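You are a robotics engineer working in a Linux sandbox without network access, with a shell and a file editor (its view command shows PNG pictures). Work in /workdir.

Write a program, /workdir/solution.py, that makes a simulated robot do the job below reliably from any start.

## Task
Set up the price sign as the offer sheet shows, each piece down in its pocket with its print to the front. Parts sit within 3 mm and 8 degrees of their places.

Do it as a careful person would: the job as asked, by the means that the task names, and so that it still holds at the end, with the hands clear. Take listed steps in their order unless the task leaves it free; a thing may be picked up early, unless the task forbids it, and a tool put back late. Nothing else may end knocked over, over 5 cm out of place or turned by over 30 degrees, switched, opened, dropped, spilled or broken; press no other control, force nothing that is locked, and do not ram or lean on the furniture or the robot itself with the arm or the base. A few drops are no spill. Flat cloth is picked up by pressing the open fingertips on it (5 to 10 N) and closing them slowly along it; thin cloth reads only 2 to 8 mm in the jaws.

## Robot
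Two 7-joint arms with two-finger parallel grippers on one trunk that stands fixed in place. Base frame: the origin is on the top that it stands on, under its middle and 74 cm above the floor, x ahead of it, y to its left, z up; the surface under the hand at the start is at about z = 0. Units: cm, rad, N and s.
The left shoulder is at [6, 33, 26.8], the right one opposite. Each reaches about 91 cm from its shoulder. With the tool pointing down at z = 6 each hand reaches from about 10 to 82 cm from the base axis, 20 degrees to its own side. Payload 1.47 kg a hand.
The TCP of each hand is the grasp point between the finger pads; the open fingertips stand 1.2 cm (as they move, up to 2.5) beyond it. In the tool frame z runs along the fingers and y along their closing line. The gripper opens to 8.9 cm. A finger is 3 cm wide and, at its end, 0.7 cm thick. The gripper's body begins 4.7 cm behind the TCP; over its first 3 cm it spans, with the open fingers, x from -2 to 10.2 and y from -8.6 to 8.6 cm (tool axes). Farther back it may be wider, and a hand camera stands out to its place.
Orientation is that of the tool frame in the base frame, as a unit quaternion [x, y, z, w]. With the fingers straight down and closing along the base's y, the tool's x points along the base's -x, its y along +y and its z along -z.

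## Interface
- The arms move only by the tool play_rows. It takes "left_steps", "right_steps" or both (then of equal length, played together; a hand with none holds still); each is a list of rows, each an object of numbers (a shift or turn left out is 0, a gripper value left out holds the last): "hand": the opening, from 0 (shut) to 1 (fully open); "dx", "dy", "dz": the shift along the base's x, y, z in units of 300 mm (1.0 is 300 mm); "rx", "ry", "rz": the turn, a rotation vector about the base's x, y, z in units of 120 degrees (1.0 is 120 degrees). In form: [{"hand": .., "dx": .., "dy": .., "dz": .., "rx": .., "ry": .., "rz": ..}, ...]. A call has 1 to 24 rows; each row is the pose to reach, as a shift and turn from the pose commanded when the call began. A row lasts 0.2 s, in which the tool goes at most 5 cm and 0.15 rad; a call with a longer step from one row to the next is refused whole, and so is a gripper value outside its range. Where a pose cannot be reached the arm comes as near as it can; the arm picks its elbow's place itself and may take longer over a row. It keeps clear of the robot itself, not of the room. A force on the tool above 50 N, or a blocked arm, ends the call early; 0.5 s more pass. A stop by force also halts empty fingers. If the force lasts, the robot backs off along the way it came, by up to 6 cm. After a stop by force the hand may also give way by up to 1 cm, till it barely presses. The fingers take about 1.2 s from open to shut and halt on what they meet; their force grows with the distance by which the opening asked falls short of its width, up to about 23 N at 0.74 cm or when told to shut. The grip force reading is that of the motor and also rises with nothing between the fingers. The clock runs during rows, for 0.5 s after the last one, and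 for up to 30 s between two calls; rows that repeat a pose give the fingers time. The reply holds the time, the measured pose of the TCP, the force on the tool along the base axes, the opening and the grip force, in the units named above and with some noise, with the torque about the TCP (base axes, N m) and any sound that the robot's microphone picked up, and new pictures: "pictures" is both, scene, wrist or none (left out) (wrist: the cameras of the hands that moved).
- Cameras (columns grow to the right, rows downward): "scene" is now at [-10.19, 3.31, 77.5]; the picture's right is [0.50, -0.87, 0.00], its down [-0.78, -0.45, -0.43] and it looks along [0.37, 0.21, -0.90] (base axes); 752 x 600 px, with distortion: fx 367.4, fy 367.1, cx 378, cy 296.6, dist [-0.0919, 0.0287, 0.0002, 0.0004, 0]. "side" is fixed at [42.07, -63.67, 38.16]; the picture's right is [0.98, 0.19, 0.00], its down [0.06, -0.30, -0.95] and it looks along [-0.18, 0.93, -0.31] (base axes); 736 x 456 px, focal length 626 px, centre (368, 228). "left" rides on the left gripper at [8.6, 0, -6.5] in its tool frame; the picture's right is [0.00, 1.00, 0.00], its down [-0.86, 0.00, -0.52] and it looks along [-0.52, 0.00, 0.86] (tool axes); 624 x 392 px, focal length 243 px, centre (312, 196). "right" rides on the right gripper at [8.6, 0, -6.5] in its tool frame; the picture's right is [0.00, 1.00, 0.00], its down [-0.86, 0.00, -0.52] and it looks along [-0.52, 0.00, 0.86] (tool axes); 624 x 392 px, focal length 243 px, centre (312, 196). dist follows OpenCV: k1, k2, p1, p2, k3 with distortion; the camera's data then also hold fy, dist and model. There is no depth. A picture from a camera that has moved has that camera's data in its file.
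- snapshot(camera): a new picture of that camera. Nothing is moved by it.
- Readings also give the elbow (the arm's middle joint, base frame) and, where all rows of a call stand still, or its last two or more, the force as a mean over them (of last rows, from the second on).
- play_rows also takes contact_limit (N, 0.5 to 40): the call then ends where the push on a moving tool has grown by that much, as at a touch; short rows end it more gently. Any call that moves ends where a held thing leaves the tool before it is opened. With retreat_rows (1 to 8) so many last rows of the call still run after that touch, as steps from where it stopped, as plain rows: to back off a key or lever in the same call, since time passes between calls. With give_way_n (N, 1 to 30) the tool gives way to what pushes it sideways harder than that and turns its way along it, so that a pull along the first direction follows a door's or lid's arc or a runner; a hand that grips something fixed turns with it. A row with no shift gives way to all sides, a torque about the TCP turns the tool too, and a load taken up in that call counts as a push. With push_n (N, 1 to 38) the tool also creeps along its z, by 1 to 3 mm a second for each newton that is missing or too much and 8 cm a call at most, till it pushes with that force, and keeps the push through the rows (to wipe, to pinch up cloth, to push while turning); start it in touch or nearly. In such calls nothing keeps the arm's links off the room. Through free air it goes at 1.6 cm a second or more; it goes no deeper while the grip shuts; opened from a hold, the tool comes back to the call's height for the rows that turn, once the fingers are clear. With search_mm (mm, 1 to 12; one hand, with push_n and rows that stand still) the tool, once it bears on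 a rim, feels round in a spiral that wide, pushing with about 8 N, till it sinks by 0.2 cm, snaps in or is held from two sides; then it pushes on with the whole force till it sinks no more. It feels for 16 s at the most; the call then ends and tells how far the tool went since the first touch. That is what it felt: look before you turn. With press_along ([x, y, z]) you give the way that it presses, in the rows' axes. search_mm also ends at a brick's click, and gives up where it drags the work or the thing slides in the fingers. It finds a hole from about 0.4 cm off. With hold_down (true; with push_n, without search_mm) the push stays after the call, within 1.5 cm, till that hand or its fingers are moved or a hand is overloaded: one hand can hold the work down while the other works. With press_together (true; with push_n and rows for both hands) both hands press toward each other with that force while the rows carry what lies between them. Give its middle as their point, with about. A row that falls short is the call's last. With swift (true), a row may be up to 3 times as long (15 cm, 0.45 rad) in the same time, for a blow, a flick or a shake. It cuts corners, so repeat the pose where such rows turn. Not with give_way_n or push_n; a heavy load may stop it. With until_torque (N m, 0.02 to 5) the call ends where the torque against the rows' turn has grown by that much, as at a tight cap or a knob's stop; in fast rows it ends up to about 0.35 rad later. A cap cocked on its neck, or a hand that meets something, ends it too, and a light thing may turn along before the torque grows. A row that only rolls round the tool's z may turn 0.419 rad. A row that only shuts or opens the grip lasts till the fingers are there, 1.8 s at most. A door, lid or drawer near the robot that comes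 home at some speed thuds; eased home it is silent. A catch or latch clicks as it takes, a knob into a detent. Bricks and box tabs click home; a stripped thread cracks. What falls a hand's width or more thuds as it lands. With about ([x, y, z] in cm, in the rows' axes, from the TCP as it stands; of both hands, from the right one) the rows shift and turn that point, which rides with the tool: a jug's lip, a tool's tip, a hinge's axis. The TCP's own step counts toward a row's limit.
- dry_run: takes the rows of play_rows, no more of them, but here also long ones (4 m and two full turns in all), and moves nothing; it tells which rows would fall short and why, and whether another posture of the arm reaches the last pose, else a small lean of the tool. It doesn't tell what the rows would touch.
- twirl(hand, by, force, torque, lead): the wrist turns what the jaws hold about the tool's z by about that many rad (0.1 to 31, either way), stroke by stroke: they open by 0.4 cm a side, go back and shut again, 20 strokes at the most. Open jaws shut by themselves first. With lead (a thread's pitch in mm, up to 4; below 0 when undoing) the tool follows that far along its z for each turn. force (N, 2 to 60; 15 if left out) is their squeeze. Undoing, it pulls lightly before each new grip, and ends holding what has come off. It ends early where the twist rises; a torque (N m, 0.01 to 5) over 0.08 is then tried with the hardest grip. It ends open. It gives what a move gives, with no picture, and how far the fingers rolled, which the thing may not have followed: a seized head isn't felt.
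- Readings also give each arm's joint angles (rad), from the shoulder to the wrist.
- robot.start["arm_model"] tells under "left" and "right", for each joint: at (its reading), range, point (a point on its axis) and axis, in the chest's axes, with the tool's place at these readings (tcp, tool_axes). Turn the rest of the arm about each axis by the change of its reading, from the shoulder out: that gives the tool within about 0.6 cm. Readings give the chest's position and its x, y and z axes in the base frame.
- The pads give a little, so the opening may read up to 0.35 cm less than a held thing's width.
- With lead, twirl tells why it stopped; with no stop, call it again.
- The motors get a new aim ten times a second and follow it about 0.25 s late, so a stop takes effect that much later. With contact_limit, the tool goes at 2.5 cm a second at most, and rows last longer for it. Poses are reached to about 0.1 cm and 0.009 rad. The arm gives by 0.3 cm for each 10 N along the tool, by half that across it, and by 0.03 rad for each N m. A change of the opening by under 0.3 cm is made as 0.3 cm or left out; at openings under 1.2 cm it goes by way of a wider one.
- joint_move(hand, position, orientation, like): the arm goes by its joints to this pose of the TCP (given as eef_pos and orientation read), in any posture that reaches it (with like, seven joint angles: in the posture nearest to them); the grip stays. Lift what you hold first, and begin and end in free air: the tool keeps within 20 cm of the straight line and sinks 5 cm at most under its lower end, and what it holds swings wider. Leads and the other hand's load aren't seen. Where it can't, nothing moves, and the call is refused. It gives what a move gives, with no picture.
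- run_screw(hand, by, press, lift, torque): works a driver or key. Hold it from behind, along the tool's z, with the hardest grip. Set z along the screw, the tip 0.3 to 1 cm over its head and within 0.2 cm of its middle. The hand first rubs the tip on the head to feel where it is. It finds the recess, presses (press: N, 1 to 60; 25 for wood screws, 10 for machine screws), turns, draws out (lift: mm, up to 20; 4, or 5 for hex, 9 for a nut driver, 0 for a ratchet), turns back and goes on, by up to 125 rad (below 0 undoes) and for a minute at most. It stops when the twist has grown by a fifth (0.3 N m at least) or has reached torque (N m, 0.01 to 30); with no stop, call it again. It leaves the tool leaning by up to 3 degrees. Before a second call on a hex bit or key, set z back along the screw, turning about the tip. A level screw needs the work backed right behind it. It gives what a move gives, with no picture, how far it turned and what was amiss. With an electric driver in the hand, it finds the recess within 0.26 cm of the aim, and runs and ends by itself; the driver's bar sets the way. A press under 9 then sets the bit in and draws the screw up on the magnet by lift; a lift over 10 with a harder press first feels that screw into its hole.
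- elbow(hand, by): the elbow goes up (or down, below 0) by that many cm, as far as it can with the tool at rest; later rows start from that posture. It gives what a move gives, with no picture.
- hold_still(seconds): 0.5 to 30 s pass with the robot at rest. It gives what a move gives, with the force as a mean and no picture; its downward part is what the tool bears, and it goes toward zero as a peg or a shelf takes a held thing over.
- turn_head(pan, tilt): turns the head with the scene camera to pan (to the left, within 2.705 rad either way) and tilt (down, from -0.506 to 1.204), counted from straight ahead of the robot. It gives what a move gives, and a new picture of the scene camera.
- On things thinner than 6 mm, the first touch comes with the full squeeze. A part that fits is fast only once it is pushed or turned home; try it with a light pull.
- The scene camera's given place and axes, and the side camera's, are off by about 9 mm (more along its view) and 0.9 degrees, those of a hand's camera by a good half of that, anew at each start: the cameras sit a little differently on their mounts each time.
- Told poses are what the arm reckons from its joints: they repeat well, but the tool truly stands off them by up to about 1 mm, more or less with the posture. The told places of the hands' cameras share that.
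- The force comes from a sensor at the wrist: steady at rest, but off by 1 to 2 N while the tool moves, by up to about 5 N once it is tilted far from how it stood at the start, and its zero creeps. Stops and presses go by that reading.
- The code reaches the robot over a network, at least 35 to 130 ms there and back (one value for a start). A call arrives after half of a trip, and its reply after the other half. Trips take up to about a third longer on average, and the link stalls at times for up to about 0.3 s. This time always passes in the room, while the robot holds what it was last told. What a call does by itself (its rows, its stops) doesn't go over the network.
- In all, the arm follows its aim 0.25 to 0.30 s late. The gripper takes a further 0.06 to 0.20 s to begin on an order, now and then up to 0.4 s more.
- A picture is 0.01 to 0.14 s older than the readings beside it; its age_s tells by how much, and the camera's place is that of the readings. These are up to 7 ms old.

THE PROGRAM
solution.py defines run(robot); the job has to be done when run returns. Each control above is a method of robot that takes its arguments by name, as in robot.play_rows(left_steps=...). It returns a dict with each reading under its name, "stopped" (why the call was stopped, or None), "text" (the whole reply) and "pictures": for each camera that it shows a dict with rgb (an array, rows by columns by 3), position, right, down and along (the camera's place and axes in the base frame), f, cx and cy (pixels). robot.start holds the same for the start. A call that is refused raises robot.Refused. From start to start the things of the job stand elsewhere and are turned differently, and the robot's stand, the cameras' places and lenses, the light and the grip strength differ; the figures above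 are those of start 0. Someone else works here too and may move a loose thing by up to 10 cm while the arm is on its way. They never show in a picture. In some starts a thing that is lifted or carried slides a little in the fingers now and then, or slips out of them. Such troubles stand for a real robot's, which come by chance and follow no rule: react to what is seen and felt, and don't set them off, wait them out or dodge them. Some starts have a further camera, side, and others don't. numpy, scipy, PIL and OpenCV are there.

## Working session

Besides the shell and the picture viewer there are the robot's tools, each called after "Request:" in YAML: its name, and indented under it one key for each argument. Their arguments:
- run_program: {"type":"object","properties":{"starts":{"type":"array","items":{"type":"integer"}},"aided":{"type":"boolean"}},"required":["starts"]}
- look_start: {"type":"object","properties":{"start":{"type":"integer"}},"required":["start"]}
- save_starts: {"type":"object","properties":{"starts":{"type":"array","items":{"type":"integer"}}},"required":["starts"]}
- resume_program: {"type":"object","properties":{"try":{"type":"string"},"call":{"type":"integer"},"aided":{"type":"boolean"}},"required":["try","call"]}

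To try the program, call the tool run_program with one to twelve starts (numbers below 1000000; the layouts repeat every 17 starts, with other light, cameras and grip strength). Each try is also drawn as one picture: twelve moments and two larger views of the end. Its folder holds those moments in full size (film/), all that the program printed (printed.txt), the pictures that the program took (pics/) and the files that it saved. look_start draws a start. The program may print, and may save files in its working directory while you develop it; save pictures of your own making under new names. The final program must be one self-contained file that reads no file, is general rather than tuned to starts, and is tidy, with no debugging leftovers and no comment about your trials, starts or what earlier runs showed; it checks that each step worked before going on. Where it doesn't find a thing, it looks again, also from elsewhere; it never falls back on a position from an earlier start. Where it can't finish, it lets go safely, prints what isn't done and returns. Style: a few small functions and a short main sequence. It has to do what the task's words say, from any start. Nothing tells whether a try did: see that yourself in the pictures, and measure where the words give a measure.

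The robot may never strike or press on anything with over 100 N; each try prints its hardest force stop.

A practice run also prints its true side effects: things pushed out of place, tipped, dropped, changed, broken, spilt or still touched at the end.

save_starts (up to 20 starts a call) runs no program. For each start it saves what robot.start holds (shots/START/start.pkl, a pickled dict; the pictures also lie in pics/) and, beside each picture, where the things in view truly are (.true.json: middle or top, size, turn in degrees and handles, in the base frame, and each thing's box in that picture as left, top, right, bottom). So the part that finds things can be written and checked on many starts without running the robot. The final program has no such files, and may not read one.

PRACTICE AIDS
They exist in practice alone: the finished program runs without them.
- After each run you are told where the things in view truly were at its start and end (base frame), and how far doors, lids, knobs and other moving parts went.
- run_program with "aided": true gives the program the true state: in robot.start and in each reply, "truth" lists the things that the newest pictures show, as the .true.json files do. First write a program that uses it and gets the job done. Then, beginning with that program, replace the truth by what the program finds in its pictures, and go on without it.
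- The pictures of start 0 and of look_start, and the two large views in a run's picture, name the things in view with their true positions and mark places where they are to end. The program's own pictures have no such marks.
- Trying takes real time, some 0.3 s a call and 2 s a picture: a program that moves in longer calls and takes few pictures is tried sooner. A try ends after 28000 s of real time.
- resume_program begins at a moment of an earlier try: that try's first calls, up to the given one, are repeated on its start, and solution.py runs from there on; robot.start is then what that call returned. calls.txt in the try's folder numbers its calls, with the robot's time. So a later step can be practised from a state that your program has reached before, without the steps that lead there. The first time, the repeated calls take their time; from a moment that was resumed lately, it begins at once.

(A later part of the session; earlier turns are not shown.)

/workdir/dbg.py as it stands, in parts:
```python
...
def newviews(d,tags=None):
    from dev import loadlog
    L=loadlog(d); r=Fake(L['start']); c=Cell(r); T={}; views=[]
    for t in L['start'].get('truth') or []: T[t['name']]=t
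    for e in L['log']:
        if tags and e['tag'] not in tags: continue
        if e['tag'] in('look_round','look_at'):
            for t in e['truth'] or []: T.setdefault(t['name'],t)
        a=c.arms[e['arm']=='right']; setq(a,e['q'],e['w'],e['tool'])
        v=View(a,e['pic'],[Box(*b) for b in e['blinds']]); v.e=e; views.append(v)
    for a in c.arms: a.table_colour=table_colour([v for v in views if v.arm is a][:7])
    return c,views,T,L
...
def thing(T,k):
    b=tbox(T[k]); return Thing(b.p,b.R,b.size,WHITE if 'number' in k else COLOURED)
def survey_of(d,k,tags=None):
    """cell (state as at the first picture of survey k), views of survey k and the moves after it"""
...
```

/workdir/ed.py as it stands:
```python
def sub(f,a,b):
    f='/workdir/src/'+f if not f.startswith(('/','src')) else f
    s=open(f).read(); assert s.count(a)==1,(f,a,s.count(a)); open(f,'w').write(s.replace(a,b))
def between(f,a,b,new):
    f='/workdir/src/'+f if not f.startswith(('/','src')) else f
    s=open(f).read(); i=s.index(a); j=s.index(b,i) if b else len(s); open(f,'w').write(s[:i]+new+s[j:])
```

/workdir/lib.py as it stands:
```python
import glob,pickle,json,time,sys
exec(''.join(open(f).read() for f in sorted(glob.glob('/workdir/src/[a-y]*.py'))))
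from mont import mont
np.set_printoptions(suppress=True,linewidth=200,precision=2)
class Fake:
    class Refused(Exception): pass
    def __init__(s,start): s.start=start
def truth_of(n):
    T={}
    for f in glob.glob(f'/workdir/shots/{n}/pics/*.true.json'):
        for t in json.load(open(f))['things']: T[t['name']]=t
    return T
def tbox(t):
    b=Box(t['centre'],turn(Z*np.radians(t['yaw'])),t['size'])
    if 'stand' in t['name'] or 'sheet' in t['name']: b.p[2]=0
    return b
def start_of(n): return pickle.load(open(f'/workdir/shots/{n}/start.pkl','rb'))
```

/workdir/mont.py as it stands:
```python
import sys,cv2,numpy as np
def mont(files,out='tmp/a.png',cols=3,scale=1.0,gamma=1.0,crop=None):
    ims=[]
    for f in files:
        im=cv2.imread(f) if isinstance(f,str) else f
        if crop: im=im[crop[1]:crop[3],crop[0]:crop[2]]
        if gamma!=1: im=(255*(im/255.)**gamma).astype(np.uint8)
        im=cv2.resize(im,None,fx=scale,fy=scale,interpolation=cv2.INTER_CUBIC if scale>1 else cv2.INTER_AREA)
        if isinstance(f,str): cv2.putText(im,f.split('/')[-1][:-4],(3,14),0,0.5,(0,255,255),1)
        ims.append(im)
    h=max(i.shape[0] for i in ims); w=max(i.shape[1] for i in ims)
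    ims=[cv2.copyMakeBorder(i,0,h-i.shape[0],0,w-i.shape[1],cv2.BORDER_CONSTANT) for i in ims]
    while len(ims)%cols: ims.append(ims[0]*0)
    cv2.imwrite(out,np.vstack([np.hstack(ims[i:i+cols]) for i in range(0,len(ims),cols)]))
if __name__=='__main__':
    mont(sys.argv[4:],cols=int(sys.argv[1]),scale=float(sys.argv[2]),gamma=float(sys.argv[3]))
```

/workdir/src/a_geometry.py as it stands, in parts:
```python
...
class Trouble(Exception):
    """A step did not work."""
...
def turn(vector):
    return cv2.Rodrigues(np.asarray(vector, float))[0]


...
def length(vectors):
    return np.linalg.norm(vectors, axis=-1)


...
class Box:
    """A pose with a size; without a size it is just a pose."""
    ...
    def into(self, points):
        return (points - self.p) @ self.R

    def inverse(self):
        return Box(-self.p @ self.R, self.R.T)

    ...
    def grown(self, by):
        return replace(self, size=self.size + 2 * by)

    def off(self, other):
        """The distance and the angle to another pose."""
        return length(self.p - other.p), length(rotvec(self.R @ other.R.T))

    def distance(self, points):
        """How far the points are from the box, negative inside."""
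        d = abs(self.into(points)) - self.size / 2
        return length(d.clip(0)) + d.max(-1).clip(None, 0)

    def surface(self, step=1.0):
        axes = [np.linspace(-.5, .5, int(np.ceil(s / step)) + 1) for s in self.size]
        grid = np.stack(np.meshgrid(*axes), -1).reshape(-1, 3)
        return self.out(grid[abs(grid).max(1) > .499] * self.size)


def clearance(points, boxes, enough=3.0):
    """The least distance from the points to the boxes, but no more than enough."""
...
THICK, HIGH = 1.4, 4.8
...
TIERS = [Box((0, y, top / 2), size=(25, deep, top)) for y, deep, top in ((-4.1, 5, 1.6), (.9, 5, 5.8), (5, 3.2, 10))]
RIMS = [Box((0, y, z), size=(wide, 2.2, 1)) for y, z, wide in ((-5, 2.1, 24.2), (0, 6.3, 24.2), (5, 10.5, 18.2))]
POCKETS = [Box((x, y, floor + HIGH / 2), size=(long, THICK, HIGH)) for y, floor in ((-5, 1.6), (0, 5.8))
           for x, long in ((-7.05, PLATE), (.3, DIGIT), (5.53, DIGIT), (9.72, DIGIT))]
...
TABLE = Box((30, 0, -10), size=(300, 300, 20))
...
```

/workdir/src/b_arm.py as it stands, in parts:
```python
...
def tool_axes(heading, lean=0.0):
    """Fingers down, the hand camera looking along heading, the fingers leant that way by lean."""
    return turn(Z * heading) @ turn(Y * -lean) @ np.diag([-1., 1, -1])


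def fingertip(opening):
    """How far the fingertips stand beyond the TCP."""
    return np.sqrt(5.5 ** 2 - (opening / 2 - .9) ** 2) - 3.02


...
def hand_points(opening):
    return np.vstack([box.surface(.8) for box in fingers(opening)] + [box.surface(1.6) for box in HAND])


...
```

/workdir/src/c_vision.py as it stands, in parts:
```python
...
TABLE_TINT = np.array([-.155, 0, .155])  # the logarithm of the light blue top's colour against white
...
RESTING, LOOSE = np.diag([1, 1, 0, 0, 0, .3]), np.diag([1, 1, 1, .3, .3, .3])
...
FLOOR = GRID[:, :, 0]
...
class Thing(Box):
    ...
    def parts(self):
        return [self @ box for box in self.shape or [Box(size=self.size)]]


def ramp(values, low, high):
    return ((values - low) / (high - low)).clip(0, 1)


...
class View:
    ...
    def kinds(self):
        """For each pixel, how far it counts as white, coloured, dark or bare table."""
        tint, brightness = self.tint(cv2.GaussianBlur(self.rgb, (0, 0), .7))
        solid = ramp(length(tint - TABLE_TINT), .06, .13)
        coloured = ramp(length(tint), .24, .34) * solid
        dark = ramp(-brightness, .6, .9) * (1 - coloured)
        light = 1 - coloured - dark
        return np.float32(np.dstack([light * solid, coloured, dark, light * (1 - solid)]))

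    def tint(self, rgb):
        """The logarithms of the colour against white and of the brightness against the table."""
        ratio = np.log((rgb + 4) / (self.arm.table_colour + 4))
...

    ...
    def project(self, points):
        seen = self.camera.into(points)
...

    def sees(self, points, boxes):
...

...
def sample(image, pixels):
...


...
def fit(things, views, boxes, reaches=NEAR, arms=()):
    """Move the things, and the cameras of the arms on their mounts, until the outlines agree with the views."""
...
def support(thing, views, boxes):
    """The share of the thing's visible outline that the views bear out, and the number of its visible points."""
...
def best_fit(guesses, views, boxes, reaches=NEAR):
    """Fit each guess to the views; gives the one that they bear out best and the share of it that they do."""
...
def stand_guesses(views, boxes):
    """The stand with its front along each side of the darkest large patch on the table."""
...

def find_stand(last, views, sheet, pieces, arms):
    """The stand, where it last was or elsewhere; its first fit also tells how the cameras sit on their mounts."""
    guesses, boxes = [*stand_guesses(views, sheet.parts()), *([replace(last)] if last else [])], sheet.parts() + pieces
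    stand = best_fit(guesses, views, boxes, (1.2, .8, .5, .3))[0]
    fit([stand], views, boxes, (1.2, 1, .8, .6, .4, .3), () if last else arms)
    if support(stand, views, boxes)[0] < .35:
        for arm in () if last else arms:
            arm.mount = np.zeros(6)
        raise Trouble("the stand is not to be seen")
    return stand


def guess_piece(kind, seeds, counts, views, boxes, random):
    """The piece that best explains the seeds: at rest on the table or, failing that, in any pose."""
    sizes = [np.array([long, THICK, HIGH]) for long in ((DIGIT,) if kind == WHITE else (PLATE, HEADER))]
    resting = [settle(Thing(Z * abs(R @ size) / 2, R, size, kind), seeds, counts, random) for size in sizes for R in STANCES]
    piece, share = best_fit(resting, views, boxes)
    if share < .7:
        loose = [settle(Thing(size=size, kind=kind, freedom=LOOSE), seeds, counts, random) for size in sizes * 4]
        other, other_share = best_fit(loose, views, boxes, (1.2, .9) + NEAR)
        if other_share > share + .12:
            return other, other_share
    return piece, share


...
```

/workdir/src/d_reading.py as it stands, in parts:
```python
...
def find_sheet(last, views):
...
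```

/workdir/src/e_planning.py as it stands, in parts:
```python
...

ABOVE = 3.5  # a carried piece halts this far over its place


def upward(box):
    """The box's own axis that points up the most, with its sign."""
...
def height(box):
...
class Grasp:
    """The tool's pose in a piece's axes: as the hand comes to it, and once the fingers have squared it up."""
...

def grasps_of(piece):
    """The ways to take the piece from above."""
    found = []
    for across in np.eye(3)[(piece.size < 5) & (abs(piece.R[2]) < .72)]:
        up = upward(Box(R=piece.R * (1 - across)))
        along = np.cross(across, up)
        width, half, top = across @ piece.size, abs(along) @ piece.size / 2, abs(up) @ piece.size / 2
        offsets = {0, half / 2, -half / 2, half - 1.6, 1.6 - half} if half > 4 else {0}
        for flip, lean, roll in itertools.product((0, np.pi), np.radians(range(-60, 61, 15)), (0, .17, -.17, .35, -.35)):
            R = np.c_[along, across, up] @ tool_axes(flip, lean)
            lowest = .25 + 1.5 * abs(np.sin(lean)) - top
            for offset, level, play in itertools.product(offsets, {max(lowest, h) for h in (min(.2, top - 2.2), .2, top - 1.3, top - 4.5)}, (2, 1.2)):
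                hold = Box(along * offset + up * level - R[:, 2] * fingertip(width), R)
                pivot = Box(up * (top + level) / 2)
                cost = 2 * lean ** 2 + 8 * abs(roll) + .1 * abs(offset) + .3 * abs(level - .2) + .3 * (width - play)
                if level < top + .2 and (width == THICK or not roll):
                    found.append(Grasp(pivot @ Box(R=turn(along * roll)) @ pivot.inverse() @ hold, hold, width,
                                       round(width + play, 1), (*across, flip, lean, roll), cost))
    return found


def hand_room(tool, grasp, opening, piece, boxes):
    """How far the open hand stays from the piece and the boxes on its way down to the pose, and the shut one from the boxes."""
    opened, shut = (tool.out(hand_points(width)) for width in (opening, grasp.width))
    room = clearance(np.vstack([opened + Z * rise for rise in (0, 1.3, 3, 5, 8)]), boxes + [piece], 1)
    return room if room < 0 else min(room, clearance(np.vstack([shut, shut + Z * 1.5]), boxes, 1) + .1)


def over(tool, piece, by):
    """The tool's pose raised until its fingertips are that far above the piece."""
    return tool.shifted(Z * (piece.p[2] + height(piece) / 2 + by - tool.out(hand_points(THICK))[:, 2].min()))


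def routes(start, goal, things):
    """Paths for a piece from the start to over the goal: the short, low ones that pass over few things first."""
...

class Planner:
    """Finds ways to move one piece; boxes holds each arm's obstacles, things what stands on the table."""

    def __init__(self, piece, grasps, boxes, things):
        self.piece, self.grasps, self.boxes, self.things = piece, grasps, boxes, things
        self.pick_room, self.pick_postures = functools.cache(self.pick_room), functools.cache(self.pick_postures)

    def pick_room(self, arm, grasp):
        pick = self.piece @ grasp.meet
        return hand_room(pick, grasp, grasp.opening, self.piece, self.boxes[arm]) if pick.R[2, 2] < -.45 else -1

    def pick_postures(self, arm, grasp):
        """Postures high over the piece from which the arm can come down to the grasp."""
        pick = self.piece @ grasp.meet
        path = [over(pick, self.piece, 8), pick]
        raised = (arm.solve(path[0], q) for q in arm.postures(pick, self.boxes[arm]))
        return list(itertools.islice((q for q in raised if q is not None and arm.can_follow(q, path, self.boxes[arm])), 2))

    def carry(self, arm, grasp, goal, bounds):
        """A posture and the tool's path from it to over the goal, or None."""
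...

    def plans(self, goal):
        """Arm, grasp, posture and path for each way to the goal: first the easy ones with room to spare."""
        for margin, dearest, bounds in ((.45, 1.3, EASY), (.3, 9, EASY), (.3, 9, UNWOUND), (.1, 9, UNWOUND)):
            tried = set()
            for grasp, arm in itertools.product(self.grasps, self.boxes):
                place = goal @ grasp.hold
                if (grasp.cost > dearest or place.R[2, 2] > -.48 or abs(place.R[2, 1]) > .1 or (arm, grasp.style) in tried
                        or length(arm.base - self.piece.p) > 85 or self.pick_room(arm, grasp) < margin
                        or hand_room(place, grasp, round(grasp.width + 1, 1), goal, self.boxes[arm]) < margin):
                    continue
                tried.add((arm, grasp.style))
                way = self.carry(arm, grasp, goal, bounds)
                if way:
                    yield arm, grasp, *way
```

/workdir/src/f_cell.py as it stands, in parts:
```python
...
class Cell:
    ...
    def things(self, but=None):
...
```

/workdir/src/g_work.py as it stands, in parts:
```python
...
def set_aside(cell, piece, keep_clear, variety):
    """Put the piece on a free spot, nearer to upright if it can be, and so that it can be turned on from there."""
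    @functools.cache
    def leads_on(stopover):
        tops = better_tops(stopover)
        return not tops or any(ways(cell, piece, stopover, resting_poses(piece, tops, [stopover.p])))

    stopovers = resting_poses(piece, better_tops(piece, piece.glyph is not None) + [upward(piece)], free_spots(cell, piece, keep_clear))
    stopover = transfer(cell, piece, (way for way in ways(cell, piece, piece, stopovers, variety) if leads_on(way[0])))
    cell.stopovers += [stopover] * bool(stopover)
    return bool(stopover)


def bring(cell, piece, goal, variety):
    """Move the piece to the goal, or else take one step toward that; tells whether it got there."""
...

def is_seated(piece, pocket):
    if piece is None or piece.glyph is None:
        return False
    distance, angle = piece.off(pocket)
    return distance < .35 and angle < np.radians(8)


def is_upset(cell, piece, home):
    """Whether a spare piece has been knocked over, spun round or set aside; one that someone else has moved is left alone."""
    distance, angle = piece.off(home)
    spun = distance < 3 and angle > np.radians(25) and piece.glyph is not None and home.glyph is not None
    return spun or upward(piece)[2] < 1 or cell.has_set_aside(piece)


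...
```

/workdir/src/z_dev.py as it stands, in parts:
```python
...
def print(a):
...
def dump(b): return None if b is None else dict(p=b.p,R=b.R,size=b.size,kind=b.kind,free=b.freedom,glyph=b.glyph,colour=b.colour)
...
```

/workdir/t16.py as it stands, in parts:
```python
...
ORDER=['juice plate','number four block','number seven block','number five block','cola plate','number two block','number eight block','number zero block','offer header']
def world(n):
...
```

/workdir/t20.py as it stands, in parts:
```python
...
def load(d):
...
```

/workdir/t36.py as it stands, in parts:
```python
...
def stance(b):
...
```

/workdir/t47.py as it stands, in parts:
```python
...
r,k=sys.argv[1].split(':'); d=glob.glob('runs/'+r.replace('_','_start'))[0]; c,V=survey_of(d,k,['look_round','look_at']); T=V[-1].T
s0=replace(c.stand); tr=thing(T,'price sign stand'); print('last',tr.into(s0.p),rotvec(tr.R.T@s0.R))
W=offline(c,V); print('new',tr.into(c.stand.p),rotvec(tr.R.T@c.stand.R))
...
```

View /tmp/z.png

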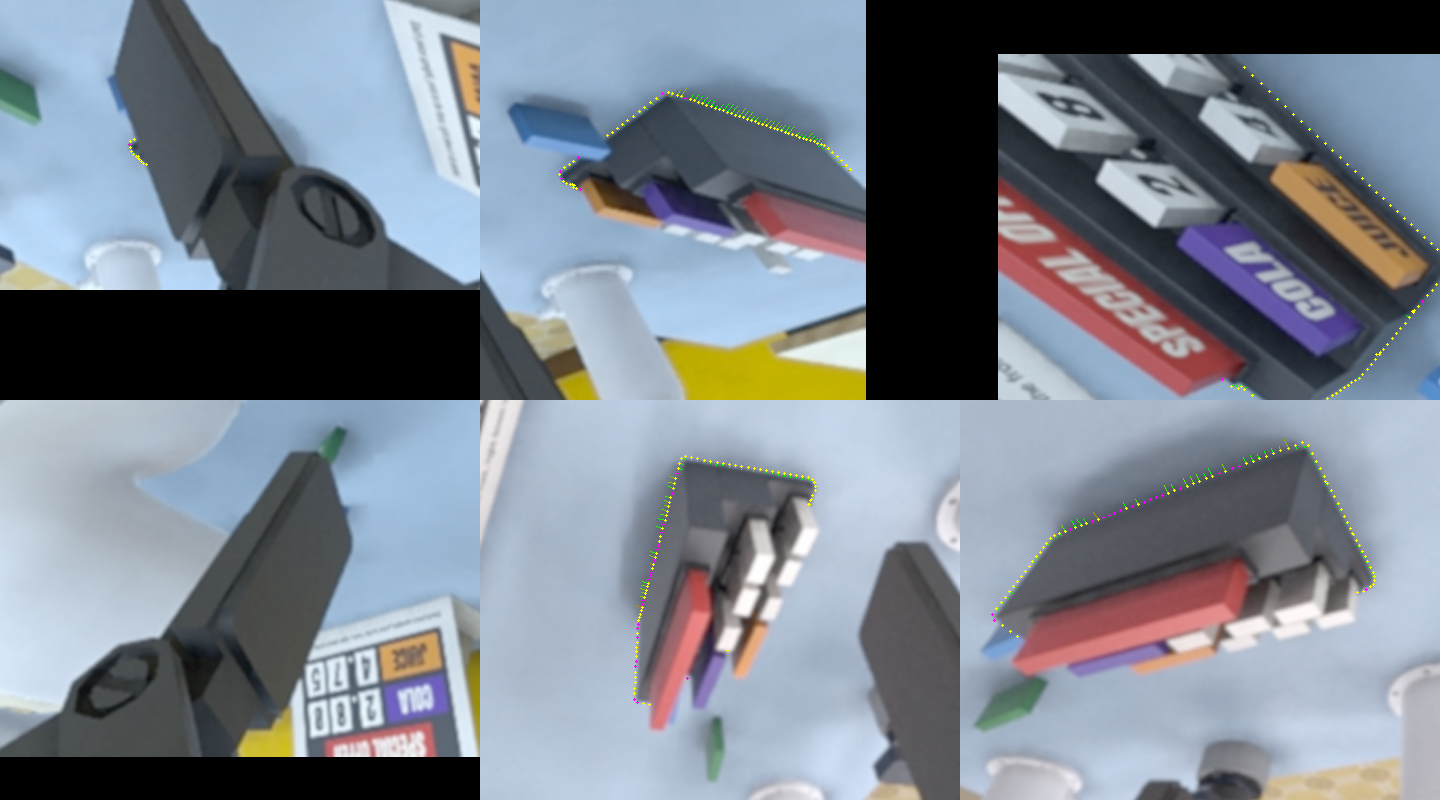

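```bash
cd /workdir && cat > t48.py <<'E'
from dbg import *
for a in sys.argv[1:]:
    r,k=a.split(':'); d=glob.glob('runs/'+r.replace('_','_start'))[0]; c,V=survey_of(d,k,['look_round']); T=V[-1].T
    st=thing(T,'price sign stand'); st.shape=TIERS+RIMS; P=[thing(T,n).grown(.5) for n in T if 'stand' not in n and 'sheet' not in n]+c.sheet.parts()
    S=[];B=[]
    on=np.vstack([(st@t).grown(.05).surface(.7) for t in TIERS]); on=on[on[:,2]>.6]
    ring=FLOOR.reshape(-1,3)*(1,1,0); ring=ring[(st.distance(ring)>.5)&(st.distance(ring)<2)]
    for v in V:
        for pts,L,bx in ((on,S,st.parts()),(ring,B,[b.grown(.3) for b in st.parts()])):
            q=pts[v.sees(pts,P+bx)]
            if len(q)<5: continue
            t,b=v.tint(sample(v.rgb,v.project(q))); L.append(np.c_[b,length(t-TABLE_TINT),(t-TABLE_TINT)@(1,0,-1)])
    S=np.vstack(S);B=np.vstack(B); sh=B[B[:,0]<-.45]
    print(a,'stand b',np.percentile(S[:,0],(5,50,90,97)),'d',np.percentile(S[:,1],(10,50,90)),'rb',np.percentile(S[:,2],(10,50)),'| table b',np.percentile(B[:,0],(1,5,20)),'shadow d',np.percentile(sh[:,1],(50,90)) if len(sh) else '','rb',np.percentile(sh[:,2],(50,90)) if len(sh) else '',flush=True)
E
OMP_NUM_THREADS=1 timeout 550 python3 t48.py 013_19:{2,11} 013_12:12 013_14:5 013_13:3 013_15:5 013_16:3 013_18:3 013_22:5 010_5:2 010_6:2 010_10:2 010_11:2
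```

```text
013_19:2 stand b [-1.81 -1.19 -0.63 -0.17] d [0.02 0.08 0.15] rb [0.02 0.11] | table b [-0.92 -0.81 -0.65] shadow d [0.02 0.03] rb [-0.02 -0.  ]
013_19:11 stand b [-1.94 -1.2  -0.67 -0.27] d [0.02 0.08 0.16] rb [0.01 0.1 ] | table b [-0.92 -0.83 -0.66] shadow d [0.02 0.04] rb [-0.02  0.  ]
013_12:12 stand b [-2.11 -1.33 -0.88 -0.47] d [0.03 0.1  0.16] rb [0.02 0.14] | table b [-1.04 -0.92 -0.71] shadow d [0.02 0.04] rb [-0.    0.05]Traceback (most recent call last):
  File "/workdir/t48.py", line 3, in <module>
    r,k=a.split(':'); d=glob.glob('runs/'+r.replace('_','_start'))[0]; c,V=survey_of(d,k,['look_round']); T=V[-1].T
                                                                           ~~~~~~~~~^^^^^^^^^^^^^^^^^^^^
  File "/workdir/dbg.py", line 45, in survey_of
    L=pickle.load(open(f'{d}/s/{k}.pkl','rb')); c=Cell(Fake(L['start'])); views=[]
                  ~~~~^^^^^^^^^^^^^^^^^^^^^^^
FileNotFoundError: [Errno 2] No such file or directory: 'runs/013_start14/s/5.pkl'
```

```bash
cd /workdir && ls runs/013_start{12,13,14,15,16,18,22}/s runs/010_start{5,6,10,11}/s | tr '\n' ' '; cat > t46.py <<'E'
# stand error over logged surveys
from dbg import *
import os,lib
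def kinds2(self):
    tint, brightness = self.tint(cv2.GaussianBlur(self.rgb, (0, 0), .7))
    foreign=length(tint - TABLE_TINT)
    solid = ramp(foreign, .06, .13)
    coloured = ramp(length(tint), .24, .34) * solid
    dark = ramp(-brightness - K*ramp(-foreign,-.07,-.03), .6, .9) * (1 - coloured)
    light = 1 - coloured - dark
    return np.float32(np.dstack([light * solid, coloured, dark, light * (1 - solid)]))
for a in sys.argv[1:]:
    r,k=a.split(':'); d=glob.glob('runs/'+r.replace('_','_start'))[0]
    if not os.path.exists(f'{d}/s/{k}.pkl'): continue
    c,V=survey_of(d,k,['look_round']); T=V[-1].T; tr=thing(T,'price sign stand'); o=[]; m=[x.mount for x in c.arms]
    for K in (0,.2,.35):
        for v in V: v.kinds=kinds2(v)
        for x,y in zip(c.arms,m): x.mount=y
        c.sheet=find_sheet(c.sheet,V); B=c.things(c.stand)
        g=max(support(best_fit([s],V,B,(1.2,.8,.5,.3))[0],V,B)[0] for s in stand_guesses(V,c.sheet.parts()))
        st=find_stand(c.stand,V,c.sheet,c.pieces,c.arms); e=tr.into(st.p)
        o.append('g%.2f s%.2f (%.2f %.2f)'%(g,support(st,V,B)[0],e[0],e[1]))
    print(a,' | '.join(o),flush=True)
E
OMP_NUM_THREADS=1 timeout 570 python3 t46.py 013_19:{1,9,11} 013_12:{1,12} 013_14:{1,4} 013_13:{1,8,14} 013_22:{1,14} 013_15:{1,5} 013_16:1 010_10:{1,2}
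```

```text
runs/010_start10/s: 1.pkl 2.pkl  runs/010_start11/s: 1.pkl 10.pkl 11.pkl 2.pkl 3.pkl 4.pkl 5.pkl 6.pkl 7.pkl 8.pkl 9.pkl  runs/010_start5/s: 1.pkl 10.pkl 11.pkl 12.pkl 2.pkl 3.pkl 4.pkl 5.pkl 6.pkl 7.pkl 8.pkl 9.pkl  runs/010_start6/s: 1.pkl 10.pkl 11.pkl 12.pkl 2.pkl 3.pkl 4.pkl 5.pkl 6.pkl 7.pkl 8.pkl 9.pkl  runs/013_start12/s: 1.pkl 10.pkl 11.pkl 12.pkl 13.pkl 2.pkl 3.pkl 4.pkl 5.pkl 6.pkl 7.pkl 8.pkl 9.pkl  runs/013_start13/s: 1.pkl 10.pkl 11.pkl 12.pkl 13.pkl 14.pkl 15.pkl 16.pkl 17.pkl 18.pkl 19.pkl 2.pkl 20.pkl 21.pkl 22.pkl 3.pkl 4.pkl 5.pkl 6.pkl 7.pkl 8.pkl 9.pkl  runs/013_start14/s: 1.pkl 2.pkl 3.pkl  runs/013_start15/s: 1.pkl 2.pkl 3.pkl 4.pkl 5.pkl 6.pkl  runs/013_start16/s: 1.pkl 10.pkl 11.pkl 12.pkl 13.pkl 14.pkl 15.pkl 16.pkl 17.pkl 18.pkl 19.pkl 2.pkl 20.pkl 21.pkl 22.pkl 3.pkl 4.pkl 5.pkl 6.pkl 7.pkl 8.pkl 9.pkl  runs/013_start18/s: 1.pkl 10.pkl 11.pkl 12.pkl 13.pkl 14.pkl 15.pkl 16.pkl 17.pkl 18.pkl 19.pkl 2.pkl 20.pkl 21.pkl 22.pkl 3.pkl 4.pkl 5.pkl 6.pkl 7.pkl 8.pkl 9.pkl  runs/013_start22/s: 1.pkl 10.pkl 11.pkl 12.pkl 13.pkl 14.pkl 15.pkl 16.pkl 17.pkl 18.pkl 19.pkl 2.pkl 20.pkl 21.pkl 22.pkl 3.pkl 4.pkl 5.pkl 6.pkl 7.pkl 8.pkl 9.pkl 013_19:1 g0.32 s0.76 (-0.02 0.24) | g0.33 s0.78 (-0.06 0.23) | g0.34 s0.79 (-0.08 0.22)
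013_19:9 g0.66 s0.66 (0.08 0.10) | g0.64 s0.65 (0.07 0.08) | g0.64 s0.64 (0.06 0.04)
013_19:11 g0.52 s0.52 (0.02 0.26) | g0.57 s0.57 (0.01 0.23) | g0.60 s0.60 (0.04 0.13)
013_12:1 g0.59 s0.78 (-0.14 0.14) | g0.62 s0.82 (-0.16 0.11) | g0.61 s0.81 (-0.16 0.10)
013_12:12 g0.62 s0.63 (-0.00 0.17) | g0.66 s0.65 (0.01 0.15) | g0.70 s0.70 (0.05 0.11)
013_14:1 g0.31 s0.79 (-0.05 0.22) | g0.43 s0.82 (-0.05 0.21) | g0.23 s0.83 (-0.03 0.20)
013_13:1 g0.24 s0.74 (-0.01 0.25) | g0.22 s0.75 (-0.04 0.24) | g0.24 s0.76 (-0.04 0.23)
013_13:8 g0.20 s0.61 (0.06 0.14) | g0.25 s0.65 (0.05 0.11) | g0.28 s0.67 (0.04 0.09)
013_13:14 g0.20 s0.67 (0.04 0.13) | g0.24 s0.70 (0.04 0.12) | g0.29 s0.75 (0.03 0.09)
013_22:1 g0.33 s0.78 (-0.13 0.18) | g0.32 s0.81 (-0.13 0.18) | g0.33 s0.82 (-0.13 0.16)
013_22:14 g0.73 s0.73 (-0.04 0.05) | g0.75 s0.76 (-0.04 0.03) | g0.79 s0.79 (-0.04 0.02)
013_15:1 g0.44 s0.79 (-0.05 0.22) | g0.49 s0.83 (-0.10 0.11) | g0.50 s0.83 (-0.12 0.07)
013_15:5 g0.68 s0.68 (-0.01 0.01) | g0.72 s0.72 (-0.02 0.01) | g0.71 s0.71 (-0.06 -0.02)
013_16:1 g0.21 s0.74 (-0.08 0.13) | g0.20 s0.74 (-0.07 0.13) | g0.20 s0.73 (-0.07 0.13)
010_10:1 g0.47 s0.79 (0.06 0.15) | g0.50 s0.82 (0.05 0.13) | g0.50 s0.84 (0.06 0.09)
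010_10:2 g0.59 s0.59 (0.11 0.15) | g0.70 s0.70 (0.08 0.06) | g0.74 s0.73 (0.05 -0.02)
```

```bash
cd /workdir && python3 - <<'E'
from ed import *
sub('c_vision.py','''        solid = ramp(length(tint - TABLE_TINT), .06, .13)
        coloured = ramp(length(tint), .24, .34) * solid
        dark = ramp(-brightness, .6, .9) * (1 - coloured)
''','''        foreign = length(tint - TABLE_TINT)
        solid, shade = ramp(foreign, .06, .13), .35 * ramp(-foreign, -.07, -.03)
        coloured = ramp(length(tint), .24, .34) * solid
        dark = ramp(-brightness - shade, .6, .9) * (1 - coloured)
''')
between('c_vision.py','def find_stand(','def guess_piece(','''def find_stand(last, views, sheet, pieces, arms):
    """The stand, where it last was or elsewhere; its first fit also tells how the cameras sit on their mounts."""
    boxes, mounts, results = sheet.parts() + pieces, [arm.mount for arm in arms], []
    for stand in [*stand_guesses(views, sheet.parts()), *([replace(last)] if last else [])]:
        fit([stand], views, boxes, (1.2, .8, .5, 1.2, 1, .8, .6, .4, .3), () if last else arms)
        results.append((support(stand, views, boxes)[0], stand, [arm.mount for arm in arms]))
        for arm, mount in zip(arms, mounts):
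            arm.mount = mount
    share, stand, mounts = max(results, key=lambda result: result[0])
    if share < .4:
        raise Trouble("the stand is not to be seen")
    for arm, mount in zip(arms, mounts):
        arm.mount = mount
    return stand


''')
between('g_work.py','def is_seated(','def is_upset(','''def is_seated(piece, pocket):
    """Whether the piece is down on the pocket's floor, between its walls, upright and with its print to the front."""
    if piece is None or piece.glyph is None:
        return False
    return np.all(abs(pocket.into(piece.p)) < (.5, .5, .3)) and piece.off(pocket)[1] < np.radians(8)


''')
E
cat > t46.py <<'E'
# stand error over logged surveys
from dbg import *
import os,lib
G=lib.__dict__; _s=G['support']; C=[]
def sup(*a): r=_s(*a); C.append(r[0]); return r
for a in sys.argv[1:]:
    r,k=a.split(':'); d=glob.glob('runs/'+r.replace('_','_start'))[0]
    if not os.path.exists(f'{d}/s/{k}.pkl'): continue
    c,V=survey_of(d,k,['look_round']); T=V[-1].T; tr=thing(T,'price sign stand'); c.sheet=find_sheet(c.sheet,V); G['support']=sup; C.clear(); t0=time.time()
    st=find_stand(c.stand,V,c.sheet,c.pieces,c.arms); e=tr.into(st.p); G['support']=_s
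    print(a,np.sort(C)[::-1],e[:2],'%.0fs'%(time.time()-t0),flush=True)
E
OMP_NUM_THREADS=1 timeout 570 python3 t46.py 013_{12,13,14,15,16,18,19,22}:1 010_{5,6,10,11}:1 013_19:11 013_13:8
```

```text
013_12:1 [0.81 0.37 0.11 0.09] [-0.16  0.11] 2s
013_13:1 [0.76 0.15 0.14 0.12] [-0.04  0.23] 2s
013_14:1 [0.83 0.33 0.11 0.1 ] [-0.03  0.19] 2s
013_15:1 [0.83 0.37 0.11 0.08] [-0.11  0.07] 2s
013_16:1 [0.74 0.24 0.15 0.13] [-0.07  0.13] 2s
013_18:1 [0.83 0.35 0.13 0.11] [0.02 0.12] 2s
013_19:1 [0.79 0.35 0.11 0.11] [-0.08  0.21] 2s
013_22:1 [0.82 0.34 0.15 0.1 ] [-0.13  0.16] 2s
010_5:1 [0.84 0.34 0.16 0.1 ] [0.08 0.08] 2s
010_6:1 [0.74 0.17 0.15 0.14] [0.05 0.04] 2s
010_10:1 [0.84 0.34 0.1  0.09] [0.05 0.08] 2s
010_11:1 [0.86 0.41 0.12 0.11] [0.01 0.11] 2s
013_19:11 [0.61 0.61 0.24 0.1  0.09] [0.06 0.12] 3s
013_13:8 [0.67 0.28 0.18 0.16 0.07] [0.05 0.09] 3s
```

```bash
cd /workdir && sed -i 's/if share < .4:\(.*\)$/if share < .45:\1/' src/c_vision.py && grep -n "share < .45" src/*.py; python3 -c "import mujoco" 2>&1 | tail -1; python3 -c "import numba" 2>&1 | tail -1; which gcc g++ cc; cat t16.py
```

```text
src/c_vision.py:264:    if share < .45:
ModuleNotFoundError: No module named 'numba'
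from dbg import *
ORDER=['juice plate','number four block','number seven block','number five block','cola plate','number two block','number eight block','number zero block','offer header']
def world(n):
    T=truth_of(n); c=Cell(Fake(start_of(n)))
    def tb(k): b=tbox(T[k]); return Thing(b.p,b.R,b.size)
    c.sheet=replace(tb('offer sheet'),shape=SHEET); c.stand=replace(tb('price sign stand'),shape=TIERS+RIMS)
    c.table=Box((32.5,c.stand.p[1]*.5,0),size=(84,122,0)); c.fences=fences(c.table)
    P={k:tb(k) for k in T if T[k]['size'][2]<6}; c.pieces=list(P.values()); return c,P
if __name__=='__main__':
  for n in map(int,sys.argv[1:]):
    c,P=world(n); out=[]
    for k,pk in zip(ORDER,POCKETS):
        if k not in P: out.append(k+' unknown'); continue
        p=P[k]; goal=c.stand@pk; t0=time.time(); pl=next(ways(c,p,p,[goal]),None); dt=time.time()-t0
        if pl is None: out.append('NONE %s %s %.0fs'%(k,p.p[:2],dt))
        else:
            _,arm,g,q,path=pl
            if g.cost>1 or dt>5 or abs(q[4])>1.5: out.append('%s %s %s lean %d roll %d cost %.1f q5 %.1f z %.0f %.0fs'%(k.replace('number ','')[:5],p.p[:2].round(),arm.name[0],np.degrees(g.style[4]),np.degrees(g.style[5]),g.cost,q[4],path[7].p[2],dt))
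        p.p,p.R=goal.p,goal.R
    print(n,' | '.join(out),flush=True)which: no gcc in (/usr/local/sbin:/usr/local/bin:/usr/sbin:/usr/bin:/sbin:/bin)
which: no g++ in (/usr/local/sbin:/usr/local/bin:/usr/sbin:/usr/bin:/sbin:/bin)
which: no cc in (/usr/local/sbin:/usr/local/bin:/usr/sbin:/usr/bin:/sbin:/bin)
```

```bash
cd /workdir && cat > drops.py <<'E'
# my own model of the stand: where does a piece come to rest that falls over it? (stand frame) -> drops.pkl
from lib import *
import mujoco
def geom(b,extra=''):
    q=Rotation.from_matrix(b.R).as_quat()[[3,0,1,2]]; f=lambda v:' '.join('%.5f'%x for x in v)
    return '<geom type="box" pos="%s" quat="%s" size="%s" %s/>'%(f(b.p/100),f(q),f(b.size/200),extra)
WALLS=[]
for p in POCKETS:
    z=p.p[2]-2.4+.5
    WALLS+=[Box((p.p[0],p.p[1]+s*.93,z),size=(p.size[0]+.6,.26,1)) for s in(-1,1)]+[Box((p.p[0]+s*(p.size[0]/2+.23),p.p[1],z),size=(.26,2.1,1)) for s in(-1,1)]
out=[]; r=np.random.default_rng(1)
while len(out)<300:
    i=r.integers(9); pk=POCKETS[i]; fixed=TIERS+WALLS+POCKETS[:i]
    a=r.uniform(0,6.3); d=r.uniform(0,14); p=pk.p+(d*np.cos(a),d*np.sin(a),0); b=Box(p,turn(Z*r.normal(0,.04*d))@turn(r.normal(0,.05,3)),pk.size)
    b.p[2]=pk.p[2]+r.uniform(3.5,9)
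    while clearance(b.surface(.5),fixed)<1: b.p[2]+=1
    q=Rotation.from_matrix(b.R).as_quat()[[3,0,1,2]]
    xml='<mujoco><option timestep="0.0005" cone="elliptic"/><default><geom friction="%.2f .005 .0001" solref=".004 .6"/></default><worldbody><geom type="plane" size="1 1 .1"/>%s<body><freejoint/>%s</body></worldbody></mujoco>'%(r.uniform(.35,.8),''.join(map(geom,fixed)),geom(Box(size=pk.size),'density="700"'))
    m=mujoco.MjModel.from_xml_string(xml); D=mujoco.MjData(m); D.qpos[:]=np.r_[b.p/100,q]; D.qvel[:]=np.r_[-.1*np.cos(a),-.1*np.sin(a),0,r.normal(0,1.5,3)]
    mujoco.mj_step(m,D,4000)
    if abs(D.qvel).max()>.05: continue
    out.append((i,D.qpos[:3]*100,Rotation.from_quat(D.qpos[[4,5,6,3]]).as_matrix()))
pickle.dump(out,open('drops.pkl','wb'))
c=collections.Counter()
for i,p,R in out:
    b=Box(p,R,POCKETS[i].size); c[(b.size[0],'table' if abs(p[2]-height(b)/2)<.1 and abs(R[2]).max()>.99 else 'leaning' if abs(p[2]-height(b)/2)<.1 else 'stand')]+=1
print(sorted(c.items()))
E
OMP_NUM_THREADS=1 timeout 570 python3 drops.py
```

```text
[((np.float64(3.2), 'leaning'), 10), ((np.float64(3.2), 'stand'), 79), ((np.float64(3.2), 'table'), 92), ((np.float64(9.0), 'leaning'), 14), ((np.float64(9.0), 'stand'), 36), ((np.float64(9.0), 'table'), 26), ((np.float64(17.0), 'leaning'), 8), ((np.float64(17.0), 'stand'), 14), ((np.float64(17.0), 'table'), 21)]
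```

```bash
cd /workdir && cat > t49.py <<'E'
# offline logic test: simulated drops over the stand, ideal execution
from t36 import *
DROPS=pickle.load(open('drops.pkl','rb'))
def dropped(seed):
    i,pos,R=DROPS[seed]; c,P=world(seed%17)
    if ORDER[i] not in P: return None
    for k,pk in zip(ORDER[:i],POCKETS):
        if k in P: g=c.stand@pk; P[k].p,P[k].R=g.p,g.R
    p=c.target=P[ORDER[i]]; b=c.stand@Box(pos,R); p.p,p.R=b.p,b.R
    for q in c.pieces: q.glyph=1
    if clearance(p.surface(.5),[q for q in c.pieces if q is not p]+c.posts+c.sheet.parts())<-.1: return None
    return c,p,c.stand@POCKETS[i],i
def on_stand(seed):
    i,pos,R=DROPS[seed]; b=Box(pos,R,POCKETS[i].size); return not(abs(pos[2]-height(b)/2)<.1 and abs(R[2]).max()>.99) and b.off(POCKETS[i])[0]>.3
if __name__=='__main__':
  stats=collections.Counter(); bad=[]
  if len(sys.argv)>3: G['drag']=lambda *a:False
  for seed in eval(sys.argv[1]):
    s=dropped(seed) if on_stand(seed) else None
    if s is None: continue
    c,p,goal,i=s; NOTE.clear(); CELL_[0]=c; t0=time.time(); head='%d #%d %s %s %s:'%(seed,i,stance(p),c.stand.into(p.p).round(1),abs(p.R[2]).round(1)); ok=False
    try:
        for step in range(7):
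            p.glyph=None if stance(p)=='B' else 1
            if bring(c,p,goal,.1*step): ok=True; break
    except Trouble as e: NOTE.append('NOWAY')
    stats['ok' if ok else 'fail']+=1; stats['moves']+=len(NOTE); bad+=[seed]*(not ok)
    if not ok or len(NOTE)>int(sys.argv[2]): print(head,' '.join(n.split('(')[0] for n in NOTE).replace('OTHER','o'),'%.0fs'%(time.time()-t0),flush=True)
  print(dict(stats),bad)
E
export OMP_NUM_THREADS=1; (timeout 570 python3 t49.py 'range(0,70)' 3 nodrag > /tmp/a.txt 2>&1 &) ; timeout 570 python3 t49.py 'range(70,140)' 3 nodrag > /tmp/b.txt 2>&1; sleep 5; cat /tmp/a.txt /tmp/b.txt
```

```text
13 #4 U [-9.2  2.4  8.2] [0. 0. 1.]: oU>U NOWAY 103s
16 #2 E [ 1.4 -8.8  1.7] [0.8 0.6 0. ]: oU>U oU>U NOWAY 29s
24 #8 B [-4.9 -3.8  6.9] [0.  0.8 0.6]: oU>U oU>U oU>U oU>U oU>U oU>U oU>U 231s
30 #8 D [ 4.4 -2.7  4. ] [0. 0. 1.]: NOWAY 96s
33 #3 E [-0.3 -3.   3.2] [1. 0. 0.]: oU>U oU>U oU>U E>E E>U U>P 65s
81 #5 D [-9.  -8.   2.5] [0.  0.4 0.9]: oU>U D>D D>E E>U U>P 59s
82 #2 E [-2.1 -2.4  3.2] [1. 0. 0.]: oU>U oU>U NOWAY 35s
83 #6 E [ 5.3 -2.9  3.2] [1. 0. 0.]: oU>U oU>U oU>U oU>U oU>U oU>U NOWAY 95s
87 #4 U [-5.5 -2.7  4.7] [0.  0.3 1. ]: oU>U oU>U NOWAY 274s
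```

```bash
cd /workdir && python3 - <<'E'
from ed import *
between('e_planning.py','def grasps_of(','def over(','''def grasps_of(piece):
    """The ways to take the piece from above; one that has come to lie on something may be taken by a corner."""
    found = []
    for across in np.eye(3)[(piece.size < 5) & (abs(piece.R[2]) < .72)]:
        up = upward(Box(R=piece.R * (1 - across)))
        along = np.cross(across, up)
        width, half, top = across @ piece.size, abs(along) @ piece.size / 2, abs(up) @ piece.size / 2
        offsets = {round(side * offset, 1) for side in (1, -1) for offset in (0, half / 2 * (half > 4), half - 1.6, max(half, 1.4))}
        for flip, lean in itertools.product((0, np.pi), np.radians(range(-60, 61, 15))):
            R = np.c_[along, across, up] @ tool_axes(flip, lean)
            levels = {max(.25 + 1.5 * abs(np.sin(lean)) - top, level) for level in (min(.2, top - 2.2), .2, top - .8, top - 1.3, top - 4.5)}
            for offset, level in itertools.product(offsets, levels):
                area = .04 * (piece.size / 2 + across > abs(PAD @ R.T + along * offset + up * level)).all(1).sum()
                if area < (1.1 if piece.freedom is LOOSE else 2.5) or abs(offset) > max(half - 1, 1) and piece.freedom is RESTING:
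                    continue
                hold, pivot = Box(along * offset + up * level - R[:, 2] * fingertip(width), R), Box(up * (top + level) / 2)
                for roll in (0, .17, -.17, .35, -.35) if width == THICK else (0,):
                    meet = pivot @ Box(R=turn(along * roll)) @ pivot.inverse() @ hold
                    cost = 2 * lean ** 2 + 8 * abs(roll) + .1 * abs(offset) + .3 * abs(level - .2) + max(0, 3 - area)
                    found += [Grasp(meet, hold, width, round(width + play, 1), (*across, flip, lean, roll), cost + .3 * (width - play))
                              for play in (2, 1.2, .7)]
    return found


def hand_room(tool, grasp, opening, piece, boxes):
    """How far the open hand stays from the piece and the boxes on its way down to the pose, and the shut one from the boxes."""
    opened, shut = (tool.out(hand_points(width)) for width in (opening, grasp.width))
    if clearance(opened[::7], boxes, 0) < 0:
        return -1
    return min(clearance(np.vstack([opened + Z * rise for rise in (0, 1.3, 3, 5, 8)]), boxes + [piece], 1),
               clearance(np.vstack([shut, shut + Z * 1.5]), boxes, 1) + .1)


''')
sub('e_planning.py','ABOVE = 3.5  # a carried piece halts this far over its place\n','ABOVE = 3.5  # a carried piece halts this far over its place\nPAD = np.mgrid[-1.4:1.5:.2, :1, -2.9:0:.2].reshape(3, -1).T  # points on a finger pad, from its tip\n')
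between('e_planning.py','class Planner:','    def pick_postures(','''class Planner:
    """Finds ways to move one piece; boxes holds each arm's obstacles, things what stands on the table."""

    def __init__(self, piece, grasps, boxes, things):
        self.piece, self.grasps, self.boxes, self.things = piece, grasps, boxes, things
        self.pick_room, self.pick_postures = functools.cache(self.pick_room), functools.cache(self.pick_postures)

    def pick_room(self, grasp):
        pick = self.piece @ grasp.meet
        return hand_room(pick, grasp, grasp.opening, self.piece, [TABLE] + self.things) if pick.R[2, 2] < -.45 else -1

''')
between('e_planning.py','    def plans(',None,'''    def plans(self, goal):
        """Arm, grasp, posture and path for each way to the goal: first the easy ones with room to spare."""
        @functools.cache
        def place_room(hold):
            return hand_room(goal @ hold.pose, hold, round(hold.width + 1, 1), goal, [TABLE] + self.things)

        for margin, dearest, bounds in ((.45, 1.3, EASY), (.3, 9, EASY), (.3, 9, UNWOUND), (.1, 9, UNWOUND)):
            tried = set()
            for grasp in self.grasps:
                _, tilt, down = goal.R[2] @ grasp.hold.R
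                if (grasp.cost > dearest or down > -.48 or abs(tilt) > .1 or grasp.style in tried or self.pick_room(grasp) < margin
                        or hand_room(goal @ grasp.hold, grasp, round(grasp.width + 1, 1), goal, [TABLE] + self.things) < margin):
                    continue
                tried.add(grasp.style)
                for arm in self.boxes:
                    way = length(arm.base - self.piece.p) < 85 and self.carry(arm, grasp, goal, bounds)
                    if way:
                        yield arm, grasp, *way
''')
sub('e_planning.py','''        @functools.cache
        def place_room(hold):
            return hand_room(goal @ hold.pose, hold, round(hold.width + 1, 1), goal, [TABLE] + self.things)

''','')
E
grep -n "things" src/e_planning.py src/g_work.py | cut -c1-170
```

```text
src/e_planning.py:67:def routes(start, goal, things):
src/e_planning.py:68:    """Paths for a piece from the start to over the goal: the short, low ones that pass over few things first."""
src/e_planning.py:77:        crossed = np.mean(np.min([box.distance(track[1:-2] + Z) for box in things], 0) < 2 + start.size[0] / 4)
src/e_planning.py:88:def pulls(piece, boxes, things):
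src/e_planning.py:89:    """Paths on which the shut fingers press on the piece and pull it away from the things, the best first."""
src/e_planning.py:93:        if clearance(np.vstack([body + way * share for share in (.2, .4, .6, .8, 1)]), things) > 0:
src/e_planning.py:95:            found.append((far / 4 + 3 * tipping + abs(top[0] + way[0] - 35) / 6 - clearance(body + way, things, 8), way))
src/e_planning.py:106:    """Finds ways to move one piece; boxes holds each arm's obstacles, things what stands on the table."""
src/e_planning.py:108:    def __init__(self, piece, grasps, boxes, things):
src/e_planning.py:109:        self.piece, self.grasps, self.boxes, self.things = piece, grasps, boxes, things
src/e_planning.py:114:        return hand_room(pick, grasp, grasp.opening, self.piece, [TABLE] + self.things) if pick.R[2, 2] < -.45 else -1
src/e_planning.py:131:        paths = ([pose @ grasp.hold for pose in route] for route in routes(pick @ held, goal, self.things))
src/e_planning.py:146:                        or hand_room(goal @ grasp.hold, grasp, round(grasp.width + 1, 1), goal, [TABLE] + self.things) < margin):
src/g_work.py:17:    fit([piece], cell.views + [view], cell.things(piece))
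src/g_work.py:71:    planner = Planner(start, grasps, {arm: cell.obstacles(arm, piece) for arm in arms}, cell.things(piece))
src/g_work.py:107:        for path in itertools.islice(pulls(piece, boxes, cell.things(piece) + cell.posts), 40):
src/g_work.py:118:    spots, boxes = np.mgrid[20:51:6, -54:55:6, :1].reshape(3, -1).T, cell.things(piece) + cell.posts
```

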